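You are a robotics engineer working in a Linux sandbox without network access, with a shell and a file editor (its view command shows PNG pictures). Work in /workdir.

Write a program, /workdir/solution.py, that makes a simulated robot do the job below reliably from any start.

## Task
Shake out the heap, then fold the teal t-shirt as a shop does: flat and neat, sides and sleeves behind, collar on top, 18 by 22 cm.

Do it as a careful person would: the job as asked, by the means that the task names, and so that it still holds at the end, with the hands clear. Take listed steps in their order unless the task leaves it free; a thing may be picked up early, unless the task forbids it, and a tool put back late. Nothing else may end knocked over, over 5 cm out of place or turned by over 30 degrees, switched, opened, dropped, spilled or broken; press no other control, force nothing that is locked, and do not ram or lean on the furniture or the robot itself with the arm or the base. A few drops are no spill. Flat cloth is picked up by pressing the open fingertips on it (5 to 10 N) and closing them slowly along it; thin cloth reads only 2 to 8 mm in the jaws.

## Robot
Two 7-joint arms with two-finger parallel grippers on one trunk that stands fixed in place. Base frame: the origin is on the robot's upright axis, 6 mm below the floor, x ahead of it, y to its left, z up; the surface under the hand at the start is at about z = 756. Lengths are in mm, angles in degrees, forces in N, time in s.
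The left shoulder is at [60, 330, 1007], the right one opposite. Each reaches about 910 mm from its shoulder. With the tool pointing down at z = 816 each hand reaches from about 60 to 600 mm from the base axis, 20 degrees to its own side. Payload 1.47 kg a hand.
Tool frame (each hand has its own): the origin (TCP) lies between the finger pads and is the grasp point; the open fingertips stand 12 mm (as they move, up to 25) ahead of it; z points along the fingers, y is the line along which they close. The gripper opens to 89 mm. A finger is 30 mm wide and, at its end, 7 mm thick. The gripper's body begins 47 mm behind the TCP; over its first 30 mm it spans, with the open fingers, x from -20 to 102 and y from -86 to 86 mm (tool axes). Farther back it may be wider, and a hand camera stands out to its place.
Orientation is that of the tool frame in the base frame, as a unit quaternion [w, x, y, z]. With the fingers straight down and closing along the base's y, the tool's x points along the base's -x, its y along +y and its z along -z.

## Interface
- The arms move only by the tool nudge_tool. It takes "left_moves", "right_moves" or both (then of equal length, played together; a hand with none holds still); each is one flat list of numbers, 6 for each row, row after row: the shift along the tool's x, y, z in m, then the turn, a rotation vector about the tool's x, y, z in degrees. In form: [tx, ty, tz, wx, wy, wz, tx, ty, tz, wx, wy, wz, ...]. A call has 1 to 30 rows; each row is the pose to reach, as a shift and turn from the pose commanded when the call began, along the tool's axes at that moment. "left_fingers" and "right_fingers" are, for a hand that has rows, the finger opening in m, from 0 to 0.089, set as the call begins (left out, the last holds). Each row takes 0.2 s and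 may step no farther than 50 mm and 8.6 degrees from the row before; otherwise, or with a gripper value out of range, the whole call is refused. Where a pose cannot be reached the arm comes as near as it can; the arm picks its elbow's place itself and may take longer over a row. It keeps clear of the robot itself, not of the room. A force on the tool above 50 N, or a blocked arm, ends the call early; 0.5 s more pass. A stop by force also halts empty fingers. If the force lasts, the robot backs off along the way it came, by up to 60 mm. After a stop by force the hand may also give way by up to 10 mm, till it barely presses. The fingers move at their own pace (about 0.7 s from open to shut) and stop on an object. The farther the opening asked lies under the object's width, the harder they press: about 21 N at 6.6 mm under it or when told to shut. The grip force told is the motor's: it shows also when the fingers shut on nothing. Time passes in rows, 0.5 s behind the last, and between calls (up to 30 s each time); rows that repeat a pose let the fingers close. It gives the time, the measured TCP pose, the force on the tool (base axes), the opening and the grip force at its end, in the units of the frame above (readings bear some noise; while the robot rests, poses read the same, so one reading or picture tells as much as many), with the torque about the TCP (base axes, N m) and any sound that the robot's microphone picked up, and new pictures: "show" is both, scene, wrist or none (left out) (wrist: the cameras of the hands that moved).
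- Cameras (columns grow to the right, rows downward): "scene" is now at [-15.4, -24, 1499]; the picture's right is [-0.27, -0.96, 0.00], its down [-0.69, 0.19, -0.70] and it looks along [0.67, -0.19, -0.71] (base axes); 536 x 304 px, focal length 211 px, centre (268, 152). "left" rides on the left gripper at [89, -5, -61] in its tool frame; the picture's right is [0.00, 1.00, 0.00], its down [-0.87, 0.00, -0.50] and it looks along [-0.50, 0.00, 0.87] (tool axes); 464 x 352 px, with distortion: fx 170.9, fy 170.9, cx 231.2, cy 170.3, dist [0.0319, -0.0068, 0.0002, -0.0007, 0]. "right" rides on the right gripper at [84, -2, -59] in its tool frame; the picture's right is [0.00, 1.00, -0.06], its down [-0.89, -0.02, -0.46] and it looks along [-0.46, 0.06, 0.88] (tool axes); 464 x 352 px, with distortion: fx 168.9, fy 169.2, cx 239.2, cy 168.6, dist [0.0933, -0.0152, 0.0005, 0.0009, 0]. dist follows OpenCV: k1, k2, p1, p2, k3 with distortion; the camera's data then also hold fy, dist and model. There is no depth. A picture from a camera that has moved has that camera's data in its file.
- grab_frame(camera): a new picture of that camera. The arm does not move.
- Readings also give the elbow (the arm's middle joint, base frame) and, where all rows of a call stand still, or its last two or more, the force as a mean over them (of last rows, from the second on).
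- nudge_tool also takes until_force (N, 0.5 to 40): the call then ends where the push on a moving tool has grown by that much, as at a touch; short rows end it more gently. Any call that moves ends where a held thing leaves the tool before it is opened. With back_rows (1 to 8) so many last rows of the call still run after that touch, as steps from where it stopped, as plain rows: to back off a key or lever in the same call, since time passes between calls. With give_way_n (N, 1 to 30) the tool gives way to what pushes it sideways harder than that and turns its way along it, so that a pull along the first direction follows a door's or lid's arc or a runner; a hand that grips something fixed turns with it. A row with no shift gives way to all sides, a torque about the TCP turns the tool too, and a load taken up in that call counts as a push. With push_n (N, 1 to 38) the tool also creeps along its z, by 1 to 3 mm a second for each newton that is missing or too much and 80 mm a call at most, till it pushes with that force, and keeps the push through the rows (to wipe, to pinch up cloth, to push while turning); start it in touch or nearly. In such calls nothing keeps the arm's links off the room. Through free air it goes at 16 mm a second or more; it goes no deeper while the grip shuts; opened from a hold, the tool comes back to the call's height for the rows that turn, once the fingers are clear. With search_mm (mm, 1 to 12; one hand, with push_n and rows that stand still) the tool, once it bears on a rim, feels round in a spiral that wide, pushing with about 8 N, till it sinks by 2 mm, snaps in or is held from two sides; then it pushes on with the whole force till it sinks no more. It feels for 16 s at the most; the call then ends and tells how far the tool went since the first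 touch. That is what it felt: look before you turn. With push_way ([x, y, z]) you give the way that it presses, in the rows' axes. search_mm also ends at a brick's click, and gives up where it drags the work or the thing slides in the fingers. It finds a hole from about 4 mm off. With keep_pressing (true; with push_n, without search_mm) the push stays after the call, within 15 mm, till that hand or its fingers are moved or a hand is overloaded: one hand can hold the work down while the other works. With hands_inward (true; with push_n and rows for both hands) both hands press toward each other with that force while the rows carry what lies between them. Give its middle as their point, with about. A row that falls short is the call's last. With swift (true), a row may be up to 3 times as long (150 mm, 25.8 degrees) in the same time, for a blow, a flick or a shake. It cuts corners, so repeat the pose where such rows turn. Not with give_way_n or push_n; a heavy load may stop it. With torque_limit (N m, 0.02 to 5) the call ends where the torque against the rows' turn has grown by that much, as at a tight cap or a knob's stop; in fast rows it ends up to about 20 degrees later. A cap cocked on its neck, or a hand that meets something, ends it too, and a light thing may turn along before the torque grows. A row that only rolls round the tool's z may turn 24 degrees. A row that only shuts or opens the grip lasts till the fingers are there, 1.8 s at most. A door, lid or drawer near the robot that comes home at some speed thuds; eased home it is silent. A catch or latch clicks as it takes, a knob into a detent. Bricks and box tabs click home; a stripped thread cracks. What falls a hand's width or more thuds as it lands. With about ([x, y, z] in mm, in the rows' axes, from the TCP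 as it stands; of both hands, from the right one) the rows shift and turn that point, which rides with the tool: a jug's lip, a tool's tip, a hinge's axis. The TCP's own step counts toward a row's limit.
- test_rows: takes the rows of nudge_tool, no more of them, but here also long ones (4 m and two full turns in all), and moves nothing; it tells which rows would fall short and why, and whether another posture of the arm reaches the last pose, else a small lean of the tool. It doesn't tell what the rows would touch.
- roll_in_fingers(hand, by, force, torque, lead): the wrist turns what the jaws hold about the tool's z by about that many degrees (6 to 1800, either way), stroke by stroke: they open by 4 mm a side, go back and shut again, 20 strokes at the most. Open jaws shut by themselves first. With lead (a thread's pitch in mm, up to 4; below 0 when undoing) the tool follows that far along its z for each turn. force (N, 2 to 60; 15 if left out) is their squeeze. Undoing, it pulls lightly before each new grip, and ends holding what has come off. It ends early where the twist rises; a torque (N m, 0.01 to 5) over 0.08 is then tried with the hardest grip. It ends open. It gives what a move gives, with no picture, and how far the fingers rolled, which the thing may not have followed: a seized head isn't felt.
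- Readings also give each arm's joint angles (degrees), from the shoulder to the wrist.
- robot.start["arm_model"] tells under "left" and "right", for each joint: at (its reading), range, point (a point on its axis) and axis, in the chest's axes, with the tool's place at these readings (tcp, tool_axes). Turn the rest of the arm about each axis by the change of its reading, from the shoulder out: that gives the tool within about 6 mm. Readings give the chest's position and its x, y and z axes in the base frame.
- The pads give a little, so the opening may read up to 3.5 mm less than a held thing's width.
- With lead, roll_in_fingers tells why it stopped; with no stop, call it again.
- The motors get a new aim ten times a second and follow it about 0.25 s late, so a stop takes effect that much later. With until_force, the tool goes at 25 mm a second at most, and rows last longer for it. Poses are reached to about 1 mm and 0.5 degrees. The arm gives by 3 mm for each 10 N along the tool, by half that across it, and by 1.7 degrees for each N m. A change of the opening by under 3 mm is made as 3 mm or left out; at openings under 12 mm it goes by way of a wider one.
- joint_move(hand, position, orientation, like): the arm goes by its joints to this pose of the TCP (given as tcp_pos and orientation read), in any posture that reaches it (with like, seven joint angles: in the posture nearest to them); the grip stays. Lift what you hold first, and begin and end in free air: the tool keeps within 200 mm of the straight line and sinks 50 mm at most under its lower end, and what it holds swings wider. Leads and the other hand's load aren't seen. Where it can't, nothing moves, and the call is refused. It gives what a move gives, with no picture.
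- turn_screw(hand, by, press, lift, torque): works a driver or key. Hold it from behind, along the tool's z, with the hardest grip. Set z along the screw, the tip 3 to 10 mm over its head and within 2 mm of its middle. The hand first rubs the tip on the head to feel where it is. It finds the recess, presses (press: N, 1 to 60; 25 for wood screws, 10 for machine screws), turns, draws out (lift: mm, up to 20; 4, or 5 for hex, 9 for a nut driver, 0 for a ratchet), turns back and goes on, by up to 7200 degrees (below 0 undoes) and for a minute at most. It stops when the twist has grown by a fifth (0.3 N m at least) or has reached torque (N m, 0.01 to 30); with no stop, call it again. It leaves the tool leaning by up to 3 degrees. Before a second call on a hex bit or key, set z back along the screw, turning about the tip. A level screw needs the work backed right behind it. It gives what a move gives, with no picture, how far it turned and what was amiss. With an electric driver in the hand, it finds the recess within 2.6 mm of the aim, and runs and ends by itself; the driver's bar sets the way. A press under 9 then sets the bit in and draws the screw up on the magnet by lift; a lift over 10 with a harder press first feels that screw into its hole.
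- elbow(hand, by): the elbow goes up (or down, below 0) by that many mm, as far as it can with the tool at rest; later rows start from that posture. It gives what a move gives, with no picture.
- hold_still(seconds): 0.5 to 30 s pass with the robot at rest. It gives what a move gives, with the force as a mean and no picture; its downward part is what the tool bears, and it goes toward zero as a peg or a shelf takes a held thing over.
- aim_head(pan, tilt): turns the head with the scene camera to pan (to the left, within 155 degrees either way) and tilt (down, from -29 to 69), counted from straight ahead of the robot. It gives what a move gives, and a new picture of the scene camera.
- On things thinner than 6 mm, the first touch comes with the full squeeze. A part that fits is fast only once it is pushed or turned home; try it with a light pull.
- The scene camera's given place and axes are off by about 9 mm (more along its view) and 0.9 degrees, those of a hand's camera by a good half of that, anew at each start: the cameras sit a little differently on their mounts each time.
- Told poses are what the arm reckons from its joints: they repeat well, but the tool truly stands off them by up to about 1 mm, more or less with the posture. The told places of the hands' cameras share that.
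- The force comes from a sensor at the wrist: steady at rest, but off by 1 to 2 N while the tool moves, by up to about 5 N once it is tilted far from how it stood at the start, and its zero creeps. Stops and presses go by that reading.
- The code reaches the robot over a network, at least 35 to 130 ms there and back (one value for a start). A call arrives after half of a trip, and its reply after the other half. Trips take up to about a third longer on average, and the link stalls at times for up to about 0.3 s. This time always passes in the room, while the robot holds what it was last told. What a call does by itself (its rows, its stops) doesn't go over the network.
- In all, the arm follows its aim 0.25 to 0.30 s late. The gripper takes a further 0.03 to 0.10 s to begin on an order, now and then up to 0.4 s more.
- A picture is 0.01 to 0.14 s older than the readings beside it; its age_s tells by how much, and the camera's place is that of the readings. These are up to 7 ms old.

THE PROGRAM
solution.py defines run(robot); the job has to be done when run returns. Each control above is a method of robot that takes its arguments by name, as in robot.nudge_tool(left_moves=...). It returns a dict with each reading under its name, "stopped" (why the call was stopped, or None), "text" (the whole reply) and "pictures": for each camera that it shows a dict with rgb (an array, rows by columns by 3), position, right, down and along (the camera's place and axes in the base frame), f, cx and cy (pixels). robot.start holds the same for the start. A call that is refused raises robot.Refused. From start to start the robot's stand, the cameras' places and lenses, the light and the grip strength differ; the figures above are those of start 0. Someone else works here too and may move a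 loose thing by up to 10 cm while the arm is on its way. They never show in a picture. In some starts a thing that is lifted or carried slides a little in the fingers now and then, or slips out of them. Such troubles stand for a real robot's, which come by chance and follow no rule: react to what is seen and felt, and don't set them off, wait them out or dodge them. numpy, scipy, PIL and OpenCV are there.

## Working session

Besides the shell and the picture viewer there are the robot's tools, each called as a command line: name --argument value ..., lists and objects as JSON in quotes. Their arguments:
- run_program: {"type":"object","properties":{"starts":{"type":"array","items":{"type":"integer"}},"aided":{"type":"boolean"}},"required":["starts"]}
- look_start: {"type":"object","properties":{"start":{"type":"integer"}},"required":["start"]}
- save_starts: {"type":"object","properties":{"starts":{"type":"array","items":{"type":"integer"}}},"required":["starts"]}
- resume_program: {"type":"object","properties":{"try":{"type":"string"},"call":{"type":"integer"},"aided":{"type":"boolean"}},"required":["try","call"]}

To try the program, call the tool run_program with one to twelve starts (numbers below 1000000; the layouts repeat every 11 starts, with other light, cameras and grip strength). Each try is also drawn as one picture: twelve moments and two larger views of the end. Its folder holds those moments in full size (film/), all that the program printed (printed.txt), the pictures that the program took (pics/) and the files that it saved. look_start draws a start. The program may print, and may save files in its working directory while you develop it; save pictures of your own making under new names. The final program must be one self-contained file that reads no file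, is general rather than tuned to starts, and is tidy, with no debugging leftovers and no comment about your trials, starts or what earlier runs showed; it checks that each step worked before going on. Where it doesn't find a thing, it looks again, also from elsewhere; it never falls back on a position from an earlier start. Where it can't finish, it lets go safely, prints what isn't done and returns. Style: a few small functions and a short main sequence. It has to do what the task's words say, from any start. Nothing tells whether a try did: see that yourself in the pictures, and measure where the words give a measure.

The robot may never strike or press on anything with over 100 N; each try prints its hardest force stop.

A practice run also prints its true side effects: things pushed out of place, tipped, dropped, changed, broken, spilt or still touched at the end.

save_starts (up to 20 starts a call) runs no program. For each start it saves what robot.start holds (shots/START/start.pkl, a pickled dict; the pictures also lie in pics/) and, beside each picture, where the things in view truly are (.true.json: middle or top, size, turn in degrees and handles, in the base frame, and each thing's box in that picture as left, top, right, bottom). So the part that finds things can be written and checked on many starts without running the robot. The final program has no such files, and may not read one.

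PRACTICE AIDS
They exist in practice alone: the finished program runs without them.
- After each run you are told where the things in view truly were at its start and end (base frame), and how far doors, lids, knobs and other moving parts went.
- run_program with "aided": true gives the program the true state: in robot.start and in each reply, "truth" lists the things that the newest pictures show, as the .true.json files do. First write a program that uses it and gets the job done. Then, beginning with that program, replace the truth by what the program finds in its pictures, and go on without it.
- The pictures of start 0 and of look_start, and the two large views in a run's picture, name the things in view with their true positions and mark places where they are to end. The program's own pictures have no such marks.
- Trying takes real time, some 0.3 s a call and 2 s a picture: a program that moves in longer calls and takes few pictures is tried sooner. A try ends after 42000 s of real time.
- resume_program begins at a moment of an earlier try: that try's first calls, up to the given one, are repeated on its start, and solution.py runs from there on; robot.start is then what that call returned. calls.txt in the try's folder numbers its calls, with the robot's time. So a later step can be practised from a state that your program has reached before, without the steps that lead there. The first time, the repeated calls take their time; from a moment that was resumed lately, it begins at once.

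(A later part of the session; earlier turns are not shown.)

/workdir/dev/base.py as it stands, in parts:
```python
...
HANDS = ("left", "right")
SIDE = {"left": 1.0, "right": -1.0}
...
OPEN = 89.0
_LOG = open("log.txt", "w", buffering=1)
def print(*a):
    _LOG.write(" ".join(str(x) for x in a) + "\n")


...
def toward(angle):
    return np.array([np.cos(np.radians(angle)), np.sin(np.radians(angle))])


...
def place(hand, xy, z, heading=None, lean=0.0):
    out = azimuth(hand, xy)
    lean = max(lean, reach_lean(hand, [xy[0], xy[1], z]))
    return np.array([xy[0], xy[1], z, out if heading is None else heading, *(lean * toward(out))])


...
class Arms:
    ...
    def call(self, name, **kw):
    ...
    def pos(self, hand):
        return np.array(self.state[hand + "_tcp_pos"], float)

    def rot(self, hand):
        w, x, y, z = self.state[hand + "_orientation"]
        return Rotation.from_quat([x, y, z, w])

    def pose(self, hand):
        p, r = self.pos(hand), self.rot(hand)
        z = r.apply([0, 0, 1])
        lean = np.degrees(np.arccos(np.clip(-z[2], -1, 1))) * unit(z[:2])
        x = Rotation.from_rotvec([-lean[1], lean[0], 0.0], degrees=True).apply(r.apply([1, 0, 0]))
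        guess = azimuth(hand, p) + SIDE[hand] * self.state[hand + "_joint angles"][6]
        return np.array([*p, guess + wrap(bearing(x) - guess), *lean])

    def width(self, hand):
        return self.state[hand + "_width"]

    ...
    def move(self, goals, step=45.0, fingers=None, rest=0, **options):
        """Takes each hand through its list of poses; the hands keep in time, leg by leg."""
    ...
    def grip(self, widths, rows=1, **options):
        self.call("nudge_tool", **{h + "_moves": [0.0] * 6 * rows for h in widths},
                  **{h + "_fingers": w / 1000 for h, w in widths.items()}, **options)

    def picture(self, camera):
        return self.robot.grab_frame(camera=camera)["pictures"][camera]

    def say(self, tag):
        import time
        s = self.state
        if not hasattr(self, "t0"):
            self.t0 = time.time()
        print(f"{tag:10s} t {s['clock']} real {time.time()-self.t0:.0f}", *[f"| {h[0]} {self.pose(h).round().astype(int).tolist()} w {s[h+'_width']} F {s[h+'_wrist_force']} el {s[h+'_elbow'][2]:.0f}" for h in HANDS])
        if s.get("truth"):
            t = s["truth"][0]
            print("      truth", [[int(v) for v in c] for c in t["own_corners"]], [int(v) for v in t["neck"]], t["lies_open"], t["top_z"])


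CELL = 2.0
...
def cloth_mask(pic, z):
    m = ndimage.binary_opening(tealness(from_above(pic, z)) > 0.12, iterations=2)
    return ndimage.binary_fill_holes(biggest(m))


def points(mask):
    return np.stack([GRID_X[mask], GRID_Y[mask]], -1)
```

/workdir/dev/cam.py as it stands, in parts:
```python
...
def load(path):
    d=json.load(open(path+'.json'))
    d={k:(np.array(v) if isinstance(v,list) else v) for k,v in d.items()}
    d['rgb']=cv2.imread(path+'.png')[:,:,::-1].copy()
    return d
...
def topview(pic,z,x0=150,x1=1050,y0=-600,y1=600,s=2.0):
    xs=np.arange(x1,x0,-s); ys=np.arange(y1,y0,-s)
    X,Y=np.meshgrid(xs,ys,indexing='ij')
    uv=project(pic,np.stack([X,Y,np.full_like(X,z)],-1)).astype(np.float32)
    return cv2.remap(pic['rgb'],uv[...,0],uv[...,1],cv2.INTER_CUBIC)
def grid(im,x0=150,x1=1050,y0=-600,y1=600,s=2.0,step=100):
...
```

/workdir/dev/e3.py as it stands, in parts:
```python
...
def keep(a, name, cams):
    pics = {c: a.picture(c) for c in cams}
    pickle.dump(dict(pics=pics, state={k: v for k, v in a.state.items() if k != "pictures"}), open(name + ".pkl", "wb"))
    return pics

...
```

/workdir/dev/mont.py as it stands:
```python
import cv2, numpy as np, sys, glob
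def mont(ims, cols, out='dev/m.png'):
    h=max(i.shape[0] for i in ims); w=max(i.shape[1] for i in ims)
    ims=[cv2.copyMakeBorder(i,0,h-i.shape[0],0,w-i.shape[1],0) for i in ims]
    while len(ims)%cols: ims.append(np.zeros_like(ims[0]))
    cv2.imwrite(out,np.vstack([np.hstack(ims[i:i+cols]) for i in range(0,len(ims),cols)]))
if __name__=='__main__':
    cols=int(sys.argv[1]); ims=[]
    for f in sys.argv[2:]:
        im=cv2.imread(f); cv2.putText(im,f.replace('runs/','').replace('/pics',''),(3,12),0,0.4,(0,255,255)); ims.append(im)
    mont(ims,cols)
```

```bash
cd /workdir
cat > dev/view.py <<'EOF'
import sys, pickle, glob, re, numpy as np, cv2
sys.path.insert(0,'/workdir/dev')
from cam import *
from mont import mont
def tz_of(d):
    return float(re.search(r'^tz (\S+)',open(d+'/log.txt').read(),re.M).group(1))
def tile(d,tag,cam=None,box=(150,900,-400,400),s=2.0):
    try: k=pickle.load(open(f'{d}/{tag}.pkl','rb'))
    except Exception: return np.zeros((10,10,3),np.uint8)
    pics=k['pics']; cam=cam if cam in pics else list(pics)[0]
    im=np.ascontiguousarray(topview(pics[cam],tz_of(d)+3,*box,s)[:,:,::-1])
    px=lambda p:(int((box[3]-p[1])/s),int((box[1]-p[0])/s))
    for t in k['state'].get('truth') or []:
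        for n,c in zip(['h','H','s','S','n'],t['own_corners']+[t['neck']]):
            cv2.circle(im,px(c),2,(0,0,255),-1); cv2.putText(im,n,px(c),0,0.5,(0,0,255))
    cv2.putText(im,d.split('start')[1]+' '+tag,(3,14),0,0.5,(0,255,255))
    return im
def dirs(run):
    return sorted(glob.glob(f'/workdir/runs/{run}_start*'),key=lambda d:int(re.search(r'start(\d+)',d).group(1)))
if __name__=='__main__':
    run,tag=sys.argv[1:3]; cam=sys.argv[3] if len(sys.argv)>3 else None
    mont([tile(d,tag,cam) for d in dirs(run)],4)
EOF
python3 dev/view.py 004 diagtop; cp dev/m.png dev/m2.png; python3 dev/view.py 004 flat; for s in 8 9; do grep -v ">>" runs/004_start$s/log.txt | cut -c1-170 | sed -n '8,30p' | grep -v "^short"; done
```

```text
      truth [[593, 160, 1289], [591, 102, 1330], [555, 124, 1231], [626, 39, 1169]] [530, 58, 1221] 0.12 1418.0
laid       t 19.2 real 304 | l [400, 400, 1080, 12, 0, 0] w 88.9 F [0.0, 0.5, -0.1] el 1291 | r [471, -312, 806, 70, 0, 0] w 8.4 F [-0.3, 0.4, 2.9] el 1287
      truth [[461, -152, 757], [486, -258, 780], [414, -249, 756], [551, -113, 758]] [495, -272, 756] 0.21 821.0
tip [ 552. -106.] [ 547.11758107 -127.45138656]
pinched    t 23.9 real 492 | l [549, -132, 807, -104, 0, -4] w 0.0 F [-2.9, 5.8, 16.1] el 1163 | r [466, -319, 800, 69, -2, -2] w 8.4 F [2.7, -6.2, -10.3] el 1282
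      truth [[458, -160, 757], [484, -264, 781], [412, -253, 756], [556, -118, 758]] [493, -277, 756] 0.22 819.0
hang       t 29.8 real 579 | l [517, -58, 1404, -41, 54, -46] w 0.0 F [-0.8, 0.8, 1.5] el 1305 | r [396, -407, 1081, -10, 2, 2] w 50.0 F [-0.3, -0.1, 0.3] el 1269
      truth [[459, -160, 757], [484, -264, 785], [414, -252, 756], [556, -118, 758]] [493, -277, 756] 0.23 825.0
laid       t 33.5 real 582 | l [468, 310, 801, -70, 0, 0] w 0.0 F [-0.2, 0.1, -0.1] el 1293 | r [396, -407, 1080, -10, 2, 2] w 50.0 F [0.1, -0.2, 0.4] el 1269
      truth [[459, -160, 757], [484, -264, 785], [414, -252, 756], [556, -118, 758]] [493, -277, 756] 0.23 825.0
tip [ 480. -392.] [ 474.94540762 -370.58852887]
pinched    t 39.4 real 684 | l [468, 310, 801, -70, 0, 0] w 0.0 F [-0.1, 0.0, 0.0] el 1293 | r [476, -371, 785, -77, 0, 0] w 10.1 F [0.4, 0.0, 5.4] el 1285
      truth [[461, -160, 757], [488, -268, 782], [414, -253, 756], [559, -122, 758]] [493, -277, 756] 0.22 824.0
both up    t 41.9 real 772 | l [520, 337, 1184, -71, 0, 0] w 0.0 F [0.0, -0.1, -0.2] el 1299 | r [519, -334, 1182, -77, 0, 0] w 9.4 F [-0.1, -0.2, -0.5] el 1299
      truth [[480, -231, 1003], [527, -270, 1098], [466, -310, 1040], [586, -247, 891]] [527, -345, 1038] 0.11 1203.0
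stretched  t 44.6 real 857 | l [520, 385, 1185, -70, 0, 0] w 0.0 F [-0.1, -0.1, -0.1] el 1298 | r [520, -385, 1186, -78, 0, 0] w 9.4 F [0.1, -0.3, -0.7] el 1298
      truth [[479, -280, 1008], [528, -320, 1102], [466, -359, 1044], [566, -299, 893]] [527, -394, 1040] 0.1 1207.0
span 766.1002402285042
both laid  t 47.4 real 949 | l [310, 384, 796, -70, 0, 0] w 0.0 F [-0.1, -0.1, 0.1] el 1291 | r [312, -384, 794, -78, 0, 0] w 9.4 F [-0.4, -0.1, 0.1] el 1291
hang       t 17.8 real 242 | l [400, 400, 1081, 12, 0, 0] w 88.9 F [-0.2, -0.3, 0.0] el 1288 | r [519, 57, 1394, 40, 54, 46] w 7.9 F [-0.5, -0.7, 1.4] el 1304
      truth [[624, 155, 1313], [585, 98, 1332], [530, 146, 1249], [589, -31, 1174]] [521, 57, 1225] 0.14 1422.0
laid       t 20.7 real 332 | l [400, 400, 1080, 12, 0, 0] w 88.9 F [0.3, -0.2, -0.3] el 1288 | r [467, -313, 795, 70, 0, -1] w 7.9 F [0.5, 1.5, 4.4] el 1291
      truth [[480, -146, 748], [492, -261, 770], [416, -245, 748], [534, -124, 748]] [476, -266, 748] 0.2 811.0
tip [ 546. -112.] [ 539.7653566  -133.09808574]
pinched    t 26.2 real 555 | l [543, -134, 799, -107, 0, -3] w 0.0 F [-0.3, 4.9, 13.2] el 1161 | r [462, -320, 788, 70, -2, -3] w 7.9 F [-1.1, -5.4, -6.0] el 1289
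      truth [[477, -153, 749], [490, -266, 772], [414, -249, 748], [539, -132, 748]] [476, -267, 748] 0.2 809.0
hang       t 31.8 real 654 | l [520, -61, 1387, -40, 53, -45] w 0.0 F [-0.1, -0.3, -0.9] el 1304 | r [398, -403, 1084, -11, 1, 2] w 49.5 F [-0.3, -0.4, 0.1] el 1287
      truth [[479, -151, 748], [490, -266, 776], [415, -249, 748], [539, -131, 748]] [476, -267, 748] 0.21 820.0
laid       t 35.4 real 657 | l [472, 309, 797, -70, 0, 0] w 0.0 F [0.0, 0.0, 0.0] el 1290 | r [398, -403, 1084, -11, 1, 2] w 49.5 F [0.1, 0.0, 0.0] el 1287
      truth [[479, -151, 748], [490, -266, 776], [415, -249, 748], [539, -131, 748]] [476, -267, 748] 0.21 820.0
tip [ 492. -384.] [ 483.90368303 -363.54395807]
pinched    t 40.4 real 745 | l [472, 309, 797, -70, 0, 0] w 0.0 F [0.0, -0.1, 0.0] el 1290 | r [486, -364, 780, -68, 1, 0] w 11.7 F [-0.4, -0.5, 5.6] el 1283
      truth [[482, -154, 749], [491, -272, 777], [414, -249, 748], [539, -132, 748]] [477, -267, 748] 0.2 818.0
both up    t 42.9 real 835 | l [521, 332, 1175, -71, 0, 0] w 0.0 F [-0.1, -0.2, -0.2] el 1299 | r [520, -329, 1174, -70, 0, 0] w 11.2 F [0.2, -0.1, -0.5] el 1300
      truth [[487, -235, 989], [523, -267, 1103], [468, -313, 1021], [557, -237, 909]] [526, -325, 1021] 0.11 1190.0
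stretched  t 45.6 real 917 | l [520, 382, 1177, -71, 0, 0] w 0.0 F [0.1, -0.2, -0.1] el 1299 | r [521, -382, 1176, -69, 0, 0] w 11.2 F [0.1, 0.4, -0.4] el 1298
      truth [[489, -287, 992], [523, -320, 1106], [468, -365, 1024], [560, -287, 911]] [526, -377, 1023] 0.11 1192.0
span 759.3001637625921
both laid  t 48.5 real 1007 | l [310, 380, 787, -71, 0, 0] w 0.0 F [0.4, -0.2, 0.0] el 1287 | r [310, -379, 788, -69, 0, 0] w 11.2 F [0.6, 0.3, 1.4] el 1299
      truth [[409, -273, 748], [372, -327, 787], [390, -363, 748], [566, -322, 754]] [437, -375, 755] 0.22 817.0
```

View /workdir/dev/m2.png

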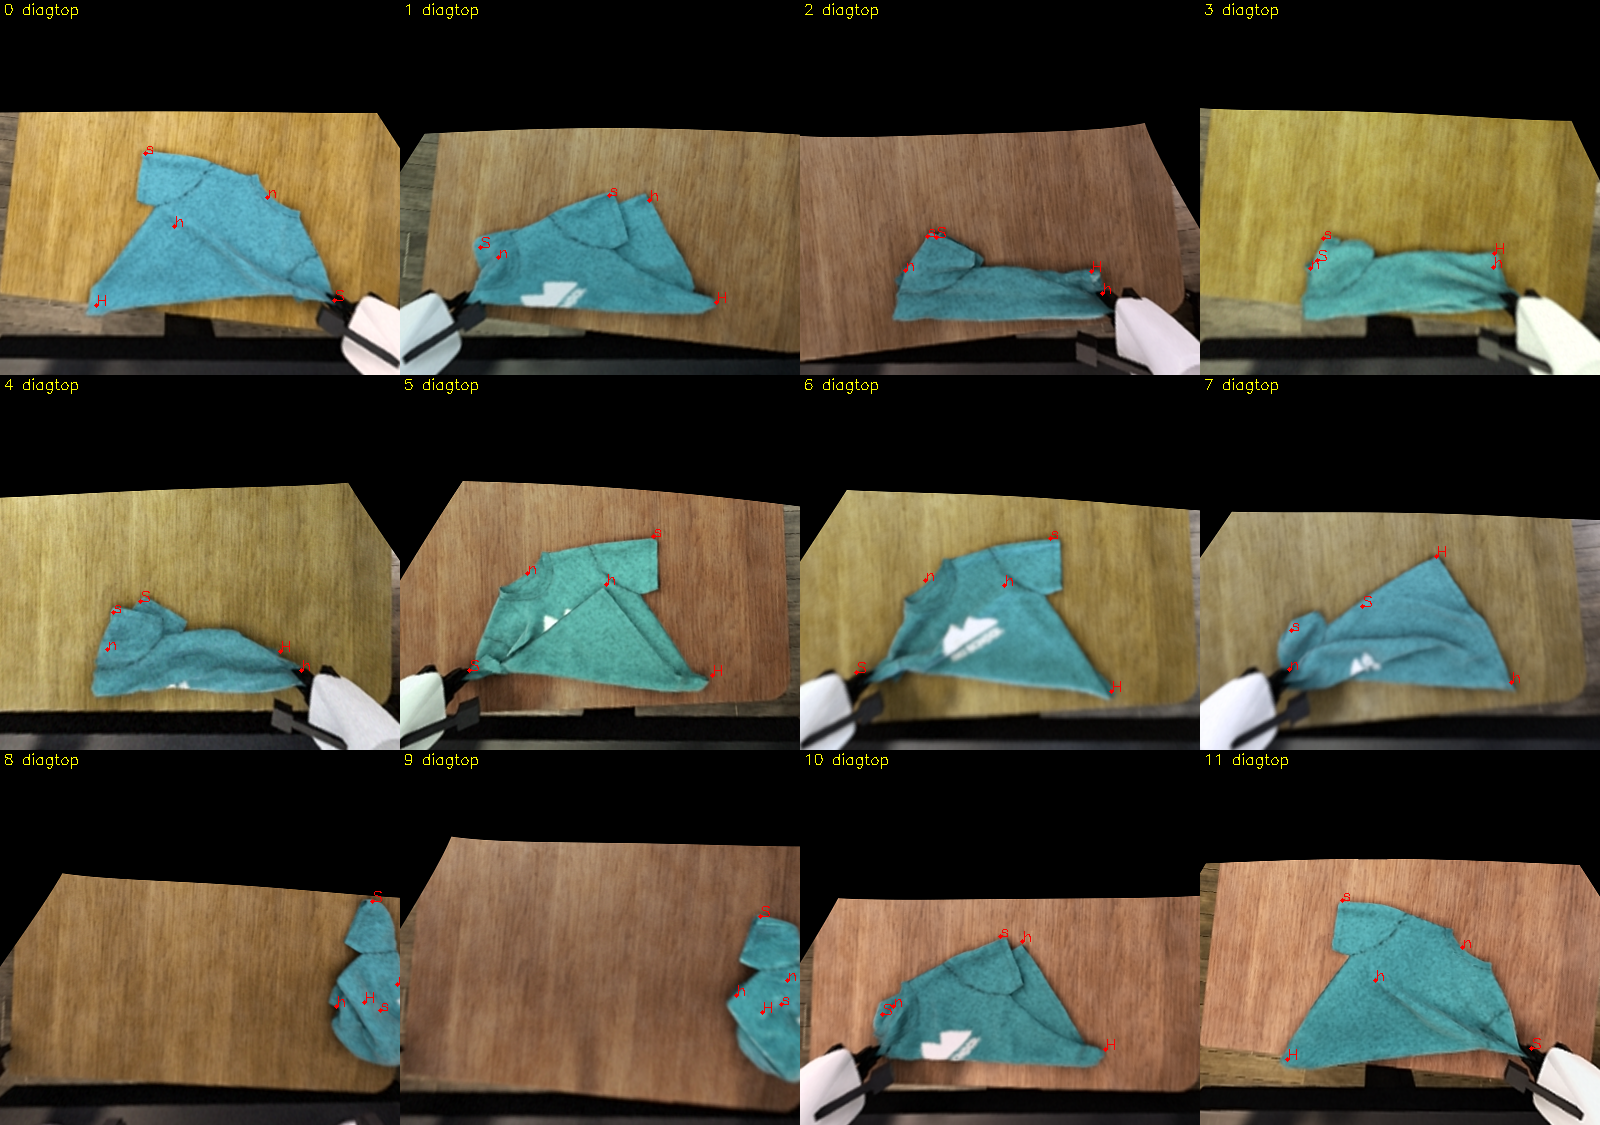

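View /workdir/dev/m.png

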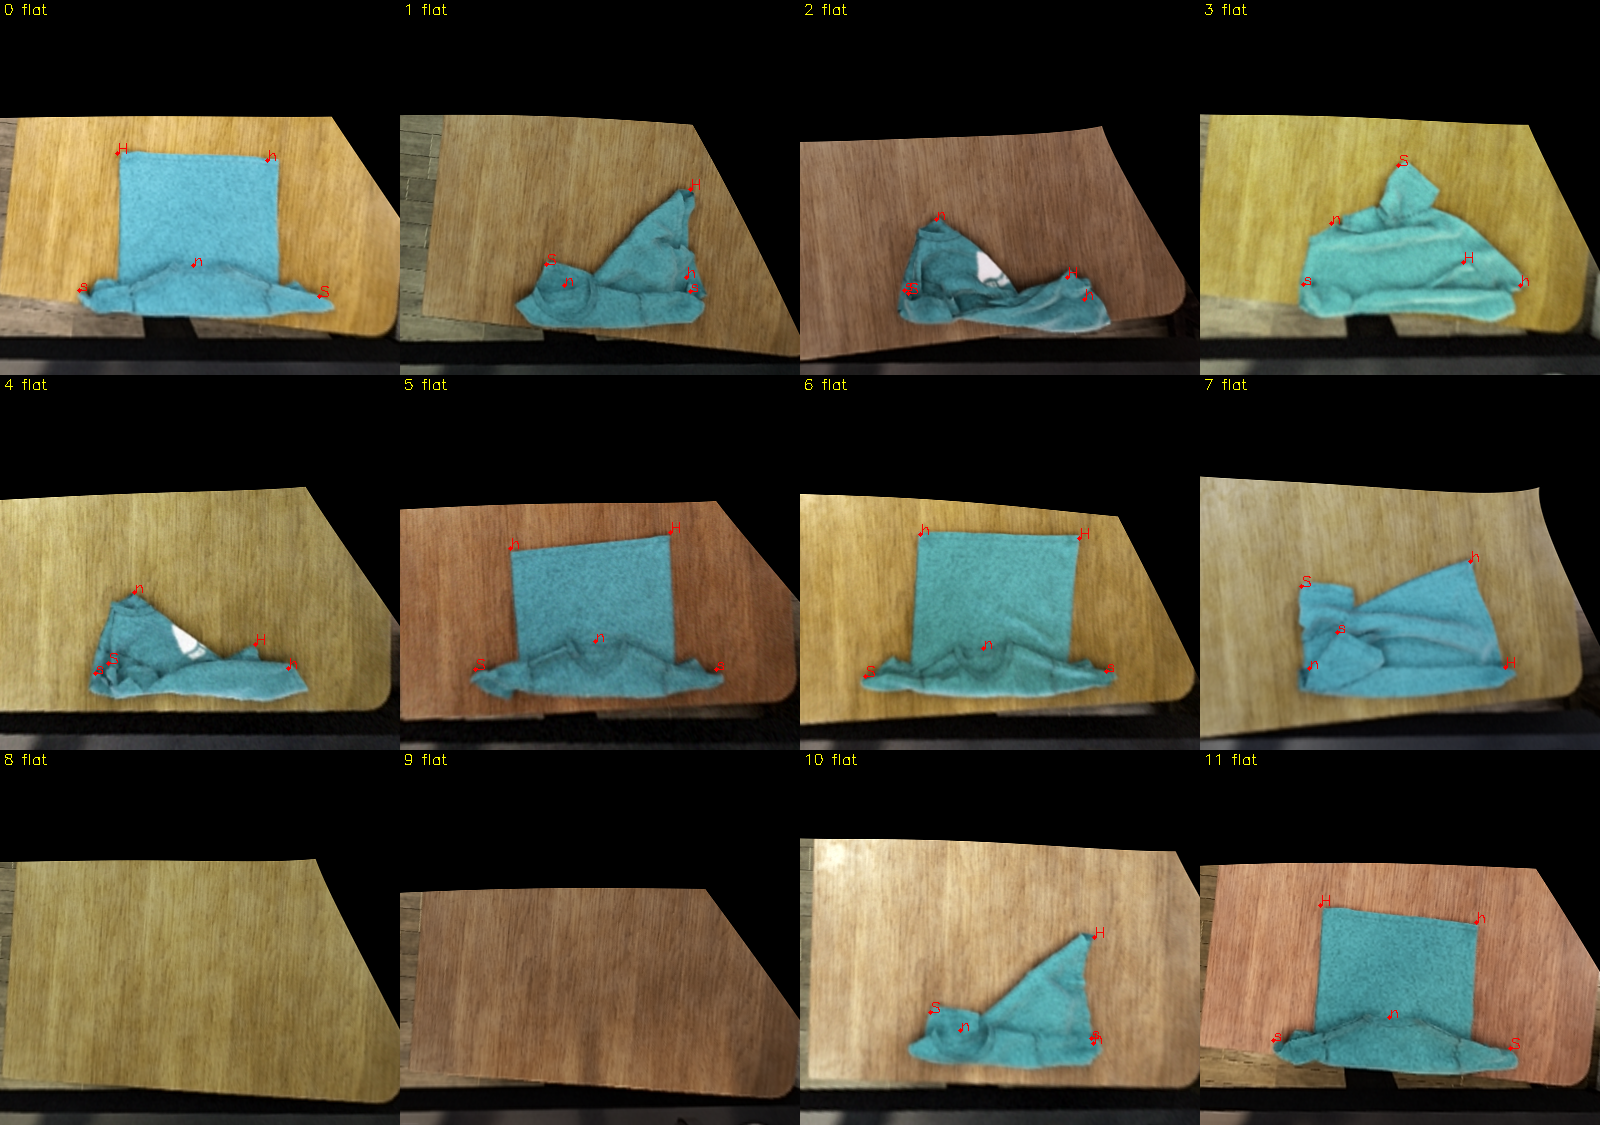

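```bash
cd /workdir
python3 - <<'EOF'
import sys; sys.path.insert(0,'dev')
from view import *
ims=[]
for s,tag in [(6,'diagtop'),(5,'diagtop'),(0,'diagtop'),(6,'flat')]:
    d=f'runs/004_start{s}'
    im=tile(d,tag,None,(240,640,-300,300),0.75)
    grid(im,240,640,-300,300,0.75,50)
    ims.append(im)
    print(pickle.load(open(f'{d}/{tag}.pkl','rb'))['state']['truth'])
mont(ims,2)
EOF
```

```text
[{'name': 'teal t-shirt', 'centre': [387.0, 31.0, 754.0], 'corners': [[267.0, -222.0, 753.0], [573.0, -111.0, 754.0], [537.0, 119.0, 748.0], [295.0, 284.0, 767.0]], 'top_z': 783.0, 'own_corners': [[480.0, -8.0, 748.0], [267.0, -222.0, 753.0], [574.0, -101.0, 756.0], [305.0, 288.0, 766.0]], 'lies_open': 0.58, 'neck': [489.0, 149.0, 748.0]}]
[{'name': 'teal t-shirt', 'centre': [389.0, 25.0, 753.0], 'corners': [[282.0, -217.0, 752.0], [575.0, -118.0, 752.0], [477.0, 195.0, 748.0], [308.0, 272.0, 771.0]], 'top_z': 783.0, 'own_corners': [[481.0, -13.0, 759.0], [300.0, -225.0, 757.0], [577.0, -107.0, 753.0], [309.0, 262.0, 761.0]], 'lies_open': 0.61, 'neck': [504.0, 145.0, 748.0]}]
[{'name': 'teal t-shirt', 'centre': [396.0, -11.0, 763.0], 'corners': [[280.0, 229.0, 775.0], [300.0, -268.0, 785.0], [551.0, -104.0, 761.0], [592.0, 121.0, 763.0]], 'top_z': 796.0, 'own_corners': [[448.0, 51.0, 757.0], [290.0, 208.0, 757.0], [593.0, 110.0, 765.0], [300.0, -268.0, 785.0]], 'lies_open': 0.63, 'neck': [505.0, -134.0, 757.0]}]
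[{'name': 'teal t-shirt', 'centre': [375.0, 19.0, 752.0], 'corners': [[284.0, -206.0, 761.0], [573.0, -158.0, 750.0], [581.0, 160.0, 748.0], [286.0, 270.0, 756.0]], 'top_z': 780.0, 'own_corners': [[581.0, 160.0, 748.0], [573.0, -158.0, 750.0], [307.0, -212.0, 762.0], [297.0, 269.0, 767.0]], 'lies_open': 0.71, 'neck': [353.0, 34.0, 752.0]}]
```

View /workdir/dev/m.png

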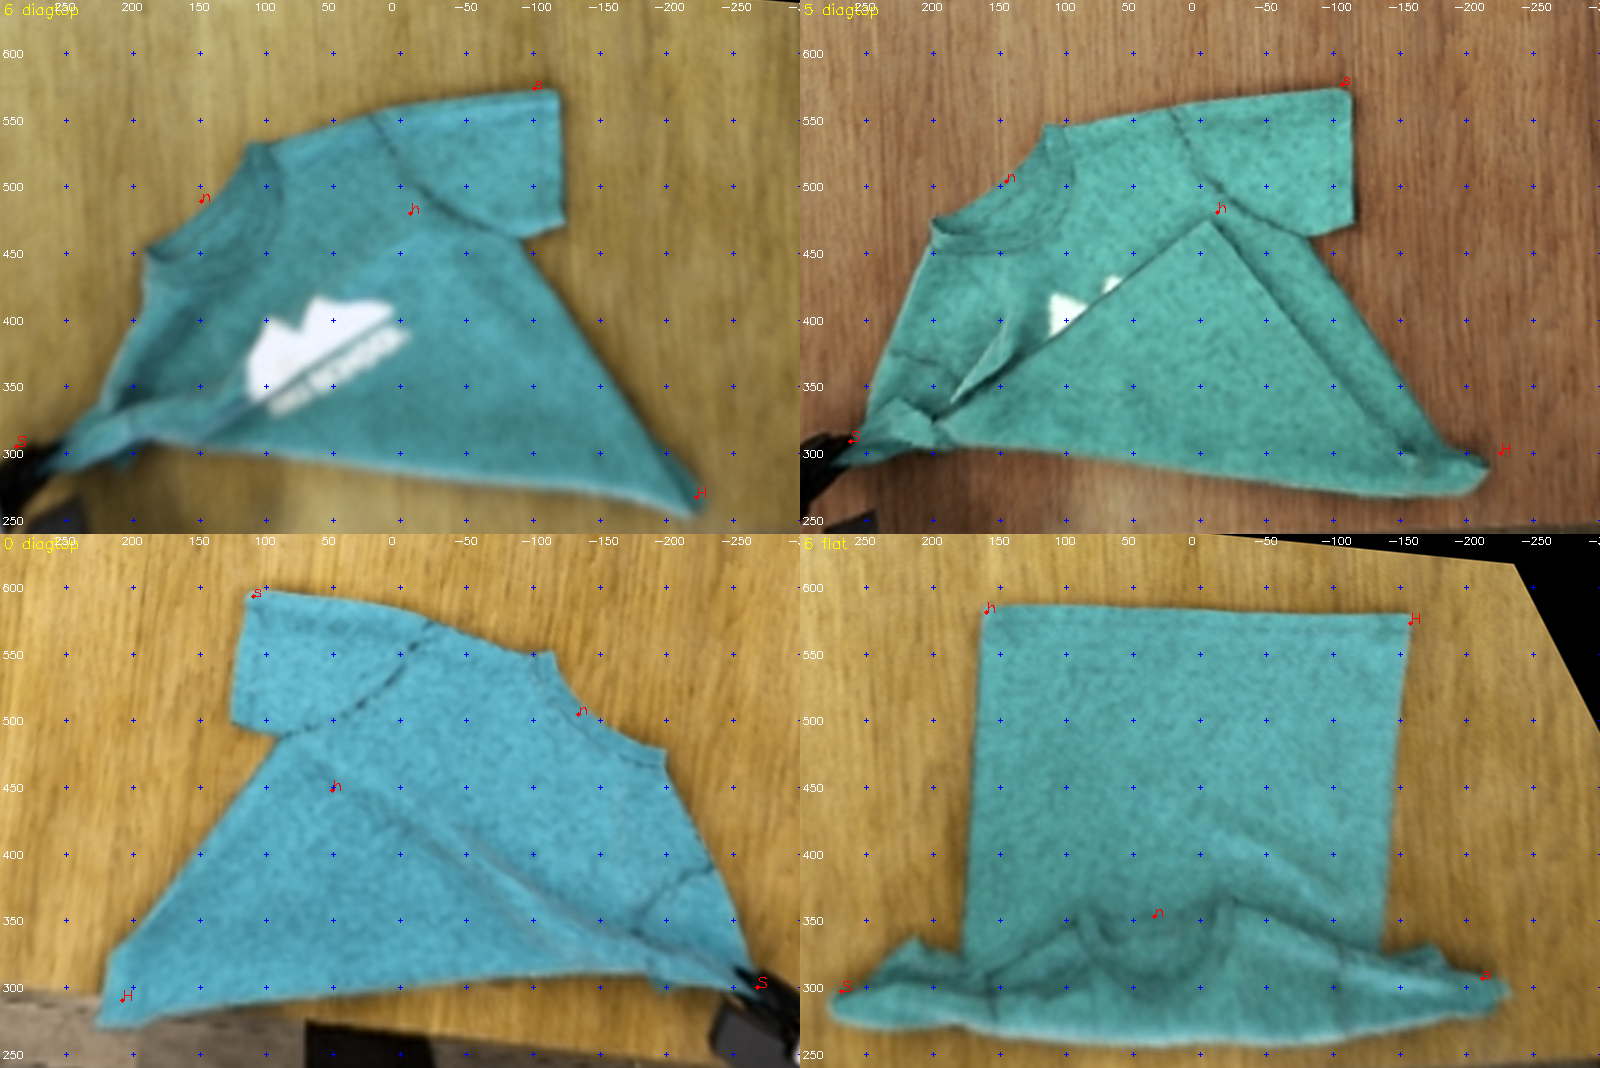

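```bash
cd /workdir; mkdir -p src
cat > src/3_shape.py <<'EOF'


# ---------------------------------------------------------------- the shirt's outline
# Pattern coordinates in mm: along the shirt from its middle toward the collar, and across it.

HALF_OUTLINE = np.array([[199, 0], [202, 30], [215, 54], [205, 63], [170, 137], [97, 252], [15, 197],
                         [30, 160], [-215, 160], [-215, 0]], float)
OUTLINE = np.vstack([HALF_OUTLINE, HALF_OUTLINE[-2:0:-1] * [1, -1]])


def resample(loop, count):
    loop = np.vstack([loop, loop[:1]])
    run = np.r_[0, np.cumsum(np.linalg.norm(np.diff(loop, axis=0), axis=1))]
    at = np.linspace(0, run[-1], count, endpoint=False)
    return np.column_stack([np.interp(at, run, loop[:, k]) for k in (0, 1)])


class Region:
    """A mask on a grid of CELL mm that tells how far points lie outside it (below 0: inside)."""

    def __init__(self, mask, origin=ORIGIN):
        self.mask, self.origin = mask, np.asarray(origin, float)
        self.points = self.origin + CELL * np.argwhere(mask)
        out, inside = ndimage.distance_transform_edt(~mask), ndimage.distance_transform_edt(mask)
        self.field = CELL * np.where(mask, 0.5 - inside, out - 0.5)

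    def outside(self, points):
        cells = np.moveaxis((np.asarray(points) - self.origin) / CELL, -1, 0)
        return ndimage.map_coordinates(self.field, cells.reshape(2, -1), order=1, mode="nearest").reshape(cells.shape[1:])

    def rim(self, count):
        loops, _ = cv2.findContours(self.mask.astype(np.uint8), cv2.RETR_EXTERNAL, cv2.CHAIN_APPROX_NONE)
        return resample(self.origin + CELL * max(loops, key=len)[:, 0, ::-1], count)


def pattern_region():
    mask = np.zeros((400, 400), np.uint8)
    cv2.fillPoly(mask, [np.round((OUTLINE[:, ::-1] + 399) / CELL * 16).astype(np.int32)], 1, shift=4)
    return Region(mask > 0, (-400, -400))


PATTERN = pattern_region()
PATTERN_RIM = resample(OUTLINE, 120)
NO_CREASE = 1000.0


def turned(points, angle):
    c, s = np.cos(np.radians(angle)), np.sin(np.radians(angle))
    return np.stack([c * points[..., 0] - s * points[..., 1], s * points[..., 0] + c * points[..., 1]], -1)


class Lie:
    """How the shirt lies: its middle, the collar's bearing, its size, and one crease in the pattern."""

    def __init__(self, x, y, axis, size=1.0, crease_at=NO_CREASE, crease_way=0.0):
        self.middle, self.axis, self.size = np.array([x, y]), axis, size
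        self.crease_at, self.normal = crease_at, toward(crease_way)

    def beyond(self, points):
        return points @ self.normal - self.crease_at

    def mirrored(self, points):
        return points - 2 * self.beyond(points)[..., None] * self.normal

    def folded(self, points):
        return np.where(self.beyond(points)[..., None] > 0, self.mirrored(points), points)

    def on_table(self, points):
        return self.middle + self.size * turned(self.folded(np.asarray(points, float)), self.axis)

    def in_pattern(self, points):
        return turned(points - self.middle, -self.axis) / self.size

    def outside(self, points):
        layers = np.minimum(PATTERN.outside(points), PATTERN.outside(self.mirrored(points)))
        return np.maximum(layers, self.beyond(points))

    def misfit(self, cloth, rim):
        return np.r_[self.outside(self.in_pattern(rim)), np.maximum(cloth.outside(self.on_table(PATTERN_RIM)), 0)]

    def bare(self, cloth, point):
        """Whether this point of the pattern lies uncovered, at an edge that is seen where it should be."""
        point = np.asarray(point, float)
        edge = PATTERN_RIM[np.linalg.norm(PATTERN_RIM - point, axis=1) < 45]
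        return (abs(self.beyond(point)) > 35 and PATTERN.outside(self.mirrored(point)) > 15
                and np.abs(cloth.outside(self.on_table(edge))).mean() < 8)


def fit_lie(cloth, creases):
    """The best fit of the pattern to the cloth's outline, among these (place, way) of a crease, and its error."""
    rim, centre, guesses = cloth.rim(120), cloth.points.mean(0), []
    axes = np.arange(0.0, 360.0, 10.0)
    spun = turned(rim[None, ::3] - centre, -axes[:, None])
    grid = np.stack(np.meshgrid(*[np.arange(-400.0, 400.0, 16.0)] * 2), -1).reshape(-1, 2)
    for crease in creases:
        lie = Lie(0, 0, 0, 1, *crease)
        middle = grid[lie.outside(grid) < 0].mean(0)
        errors = np.minimum(np.abs(lie.outside(spun + middle)), 40).mean(1)
        axis = axes[np.argmin(errors)]
        guesses.append((errors.min(), [*(centre - turned(middle, axis)), axis, 1.0, *crease]))

    def misfit(p):
        return np.r_[Lie(*p).misfit(cloth, rim), 200 * (p[3] - 1)]

    fits = [optimize.least_squares(misfit, guess, loss="soft_l1", f_scale=3, max_nfev=20,
                                   x_scale=[5, 5, 1, 0.02, 5, 1])
            for _, guess in sorted(guesses, key=lambda g: g[0])[:12]]
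    best = min(fits, key=lambda fit: fit.cost)
    return Lie(*best.x), np.abs(best.fun[:len(rim)]).mean()


FLAT = [(NO_CREASE, 0.0)]
ONE_CREASE = [(at, way) for at in range(0, 200, 25) for way in range(0, 360, 10)]
EOF
cat > dev/t_fit.py <<'EOF'
import sys,time; sys.path.insert(0,'/workdir/dev')
from view import *
import builtins
exec(open('/workdir/dev/base.py').read().replace('_LOG = open("log.txt", "w", buffering=1)','_LOG=sys.stdout'))
ORIGIN=(150,-550)
exec(open('/workdir/src/3_shape.py').read())
ims=[]
for tag in ['diagtop','flat']:
  for d in dirs('004'):
    if d.endswith('t8') or d.endswith('t9'): continue
    k=pickle.load(open(f'{d}/{tag}.pkl','rb')); pic=list(k['pics'].values())[0]
    cloth=Region(cloth_mask(pic,tz_of(d)+5))
    t=time.time(); lie,err=fit_lie(cloth,ONE_CREASE); t=time.time()-t
    box=(200,650,-330,330)
    im=tile(d,tag,None,box,2.0)
    P=lie.on_table(resample(OUTLINE,400))
    for p in P: cv2.circle(im,(int((box[3]-p[1])/2),int((box[1]-p[0])/2)),0,(255,255,255),-1)
    b=[int(lie.bare(cloth,p)) for p in [(150,140),(150,-140),(-200,145),(-200,-145)]]
    cv2.putText(im,f'{err:.1f} sz {lie.size:.2f} t{t:.1f} {b}',(3,30),0,0.5,(255,255,255))
    ims.append(im)
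mont(ims,5)
EOF
python3 dev/t_fit.py
```

```text
(no output)
```

View /workdir/dev/m.png

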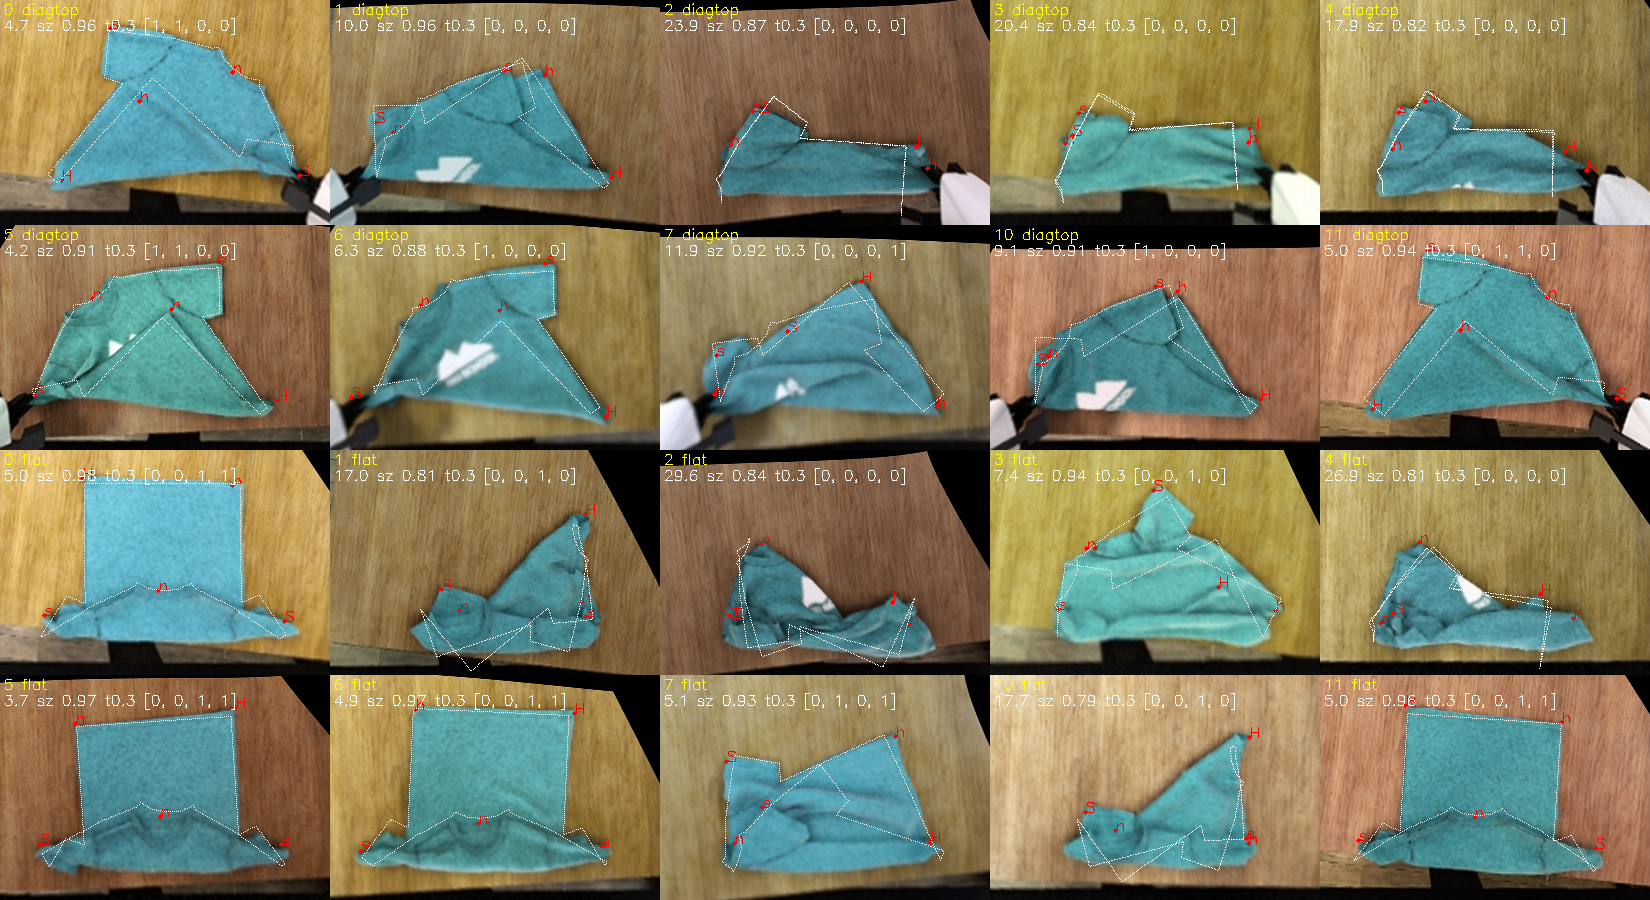

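```bash
cd /workdir
cat > dev/e4.py <<'EOF'
import pickle
def run(robot):
    a = Arms(robot)
    views = []
    def look(pics=None):
        for h in HANDS:
            pic = dict(pics[h] if pics else a.picture(h)); pic.update(hand=h, tcp=a.pos(h), rot=a.rot(h).as_matrix(), width=a.width(h)); views.append(pic)
    look(robot.start["pictures"])
    a.move({h: [450, SIDE[h] * 200, 960, -SIDE[h] * 90, 0, 0] for h in HANDS}, step=110, rest=1)
    a.say("B"); look()
    a.move({h: [450, SIDE[h] * 150, 1150, 0, 15, 0] for h in HANDS}, step=110, rest=1)
    a.say("A"); look()
    a.move({h: [480, SIDE[h] * 130, 980, SIDE[h] * 70, 0, SIDE[h] * 0] for h in HANDS}, step=110, rest=1)
    a.say("C"); look()
    a.move({"left": place("left", [400, 200], 810), "right": [400, -350, 1100, 0, 0, 0]}, step=110)
    a.move({"left": place("left", [400, 200], 745)}, until_force=3)
    tz = a.pos("left")[2] - 12
    print("tz", tz)
    a.say("touch")
    a.call("aim_head", pan=0, tilt=50)
    pickle.dump(dict(views=views, tz=tz, scene=a.picture("scene"), truth=robot.start["truth"]), open("cal.pkl", "wb"))
    for xy, lean in [([400, 200], 0), ([650, 200], 0), ([400, 200], 20), ([400, 200], 40)]:
        a.move({"left": [a.pose("left") + [0,0,30,0,0,0], place("left", xy, tz + 45, lean=lean)]}, step=110, fingers={"left": 45})
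        a.move({"left": place("left", xy, tz, lean=lean)}, until_force=3)
        a.say("lean %d %.1f" % (lean, a.pos("left")[2] - tz))
    a.move({"left": [a.pose("left") + [0,0,30,0,0,0], place("left", [350, 150], tz + 60)], "right": [[350, -150, 1000, 0, 0, 0], place("right", [350, -150], tz + 60)]}, step=110, fingers={h: 45 for h in HANDS})
    a.move({h: place(h, [350, SIDE[h] * 150], tz + 27) for h in HANDS})
    a.say("two")
    a.grip({h: 0 for h in HANDS}, push_n=5)
    a.say("two shut"); print(a.state["text"])
    a.move({h: place(h, [350, SIDE[h] * 150], tz + 100) for h in HANDS}, fingers={h: 45 for h in HANDS})
    a.say("up")
EOF
cat dev/base.py dev/e4.py > solution.py
```

```text
(no output)
```

run_program --starts '[0,1,2,6,7,8,15,20]' --aided true

```text
start 0: the program ran to its end; ended at 28 s after 25 calls; force stops 0; side effects: none; picture: runs/005_start0/film.png
truly, at the start (base frame, mm): teal t-shirt middle [614.0, -243.0, 793.0], its own corners (two of the hem, then the upper outer ends) [[540.0, -202.0, 757.0], [579.0, -228.0, 758.0], [669.0, -261.0, 757.0], [576.0, -170.0, 757.0]], the middle of its top edge [630.0, -207.0, 757.0], 17% lying open
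truly, at the end (base frame, mm): teal t-shirt middle [614.0, -243.0, 793.0], its own corners (two of the hem, then the upper outer ends) [[540.0, -202.0, 757.0], [579.0, -228.0, 758.0], [669.0, -261.0, 757.0], [576.0, -170.0, 757.0]], the middle of its top edge [630.0, -207.0, 757.0], 17% lying open

start 1: the program ran to its end; ended at 32 s after 25 calls; force stops 0; side effects: none; picture: runs/005_start1/film.png
truly, at the start (base frame, mm): teal t-shirt middle [576.0, -271.0, 787.0], its own corners (two of the hem, then the upper outer ends) [[495.0, -270.0, 755.0], [567.0, -265.0, 755.0], [610.0, -376.0, 755.0], [528.0, -190.0, 755.0]], the middle of its top edge [659.0, -303.0, 757.0], 20% lying open
truly, at the end (base frame, mm): teal t-shirt middle [576.0, -271.0, 787.0], its own corners (two of the hem, then the upper outer ends) [[495.0, -270.0, 755.0], [567.0, -265.0, 755.0], [610.0, -376.0, 755.0], [528.0, -190.0, 755.0]], the middle of its top edge [659.0, -303.0, 757.0], 20% lying open

start 2: the program ran to its end; ended at 29 s after 25 calls; force stops 0; side effects: none; picture: runs/005_start2/film.png
truly, at the start (base frame, mm): teal t-shirt middle [616.0, -117.0, 785.0], its own corners (two of the hem, then the upper outer ends) [[536.0, -133.0, 753.0], [606.0, -112.0, 753.0], [673.0, -211.0, 753.0], [550.0, -49.0, 753.0]], the middle of its top edge [703.0, -129.0, 755.0], 20% lying open
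truly, at the end (base frame, mm): teal t-shirt middle [616.0, -117.0, 785.0], its own corners (two of the hem, then the upper outer ends) [[536.0, -133.0, 753.0], [606.0, -112.0, 753.0], [673.0, -211.0, 753.0], [550.0, -49.0, 753.0]], the middle of its top edge [703.0, -129.0, 755.0], 20% lying open

start 6: the program ran to its end; ended at 30 s after 25 calls; force stops 0; side effects: none; picture: runs/005_start6/film.png
truly, at the start (base frame, mm): teal t-shirt middle [602.0, -182.0, 780.0], its own corners (two of the hem, then the upper outer ends) [[682.0, -170.0, 748.0], [612.0, -187.0, 748.0], [551.0, -84.0, 748.0], [663.0, -254.0, 748.0]], the middle of its top edge [516.0, -164.0, 750.0], 20% lying open
truly, at the end (base frame, mm): teal t-shirt middle [602.0, -182.0, 780.0], its own corners (two of the hem, then the upper outer ends) [[682.0, -170.0, 748.0], [612.0, -187.0, 748.0], [551.0, -84.0, 748.0], [663.0, -254.0, 748.0]], the middle of its top edge [516.0, -164.0, 750.0], 20% lying open

start 7: the program ran to its end; ended at 31 s after 25 calls; force stops 0; side effects: none; picture: runs/005_start7/film.png
truly, at the start (base frame, mm): teal t-shirt middle [602.0, -129.0, 782.0], its own corners (two of the hem, then the upper outer ends) [[523.0, -144.0, 751.0], [592.0, -125.0, 751.0], [658.0, -225.0, 750.0], [539.0, -60.0, 750.0]], the middle of its top edge [690.0, -143.0, 752.0], 20% lying open
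truly, at the end (base frame, mm): teal t-shirt middle [602.0, -129.0, 782.0], its own corners (two of the hem, then the upper outer ends) [[523.0, -144.0, 751.0], [592.0, -125.0, 751.0], [658.0, -225.0, 750.0], [539.0, -60.0, 750.0]], the middle of its top edge [690.0, -143.0, 752.0], 20% lying open

start 8: the program ran to its end; ended at 33 s after 25 calls; force stops 0; side effects: none; picture: runs/005_start8/film.png
truly, at the start (base frame, mm): teal t-shirt middle [572.0, -233.0, 788.0], its own corners (two of the hem, then the upper outer ends) [[653.0, -230.0, 756.0], [581.0, -239.0, 756.0], [532.0, -130.0, 756.0], [624.0, -311.0, 756.0]], the middle of its top edge [488.0, -205.0, 758.0], 20% lying open
truly, at the end (base frame, mm): teal t-shirt middle [572.0, -233.0, 788.0], its own corners (two of the hem, then the upper outer ends) [[653.0, -230.0, 756.0], [581.0, -239.0, 756.0], [532.0, -130.0, 756.0], [624.0, -311.0, 756.0]], the middle of its top edge [488.0, -205.0, 758.0], 20% lying open

start 15: the program ran to its end; ended at 29 s after 25 calls; force stops 0; side effects: none; picture: runs/005_start15/film.png
truly, at the start (base frame, mm): teal t-shirt middle [600.0, -184.0, 792.0], its own corners (two of the hem, then the upper outer ends) [[519.0, -192.0, 760.0], [590.0, -179.0, 760.0], [646.0, -284.0, 760.0], [542.0, -109.0, 760.0]], the middle of its top edge [685.0, -206.0, 762.0], 20% lying open
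truly, at the end (base frame, mm): teal t-shirt middle [600.0, -184.0, 792.0], its own corners (two of the hem, then the upper outer ends) [[519.0, -192.0, 760.0], [590.0, -179.0, 760.0], [646.0, -284.0, 760.0], [542.0, -109.0, 760.0]], the middle of its top edge [685.0, -206.0, 762.0], 20% lying open

start 20: the program ran to its end; ended at 29 s after 25 calls; force stops 0; side effects: none; picture: runs/005_start20/film.png
truly, at the start (base frame, mm): teal t-shirt middle [561.0, -248.0, 780.0], its own corners (two of the hem, then the upper outer ends) [[642.0, -248.0, 748.0], [570.0, -255.0, 748.0], [524.0, -144.0, 748.0], [611.0, -328.0, 748.0]], the middle of its top edge [478.0, -218.0, 750.0], 20% lying open
truly, at the end (base frame, mm): teal t-shirt middle [561.0, -248.0, 780.0], its own corners (two of the hem, then the upper outer ends) [[642.0, -248.0, 748.0], [570.0, -255.0, 748.0], [524.0, -144.0, 748.0], [611.0, -328.0, 748.0]], the middle of its top edge [478.0, -218.0, 750.0], 20% lying open
```

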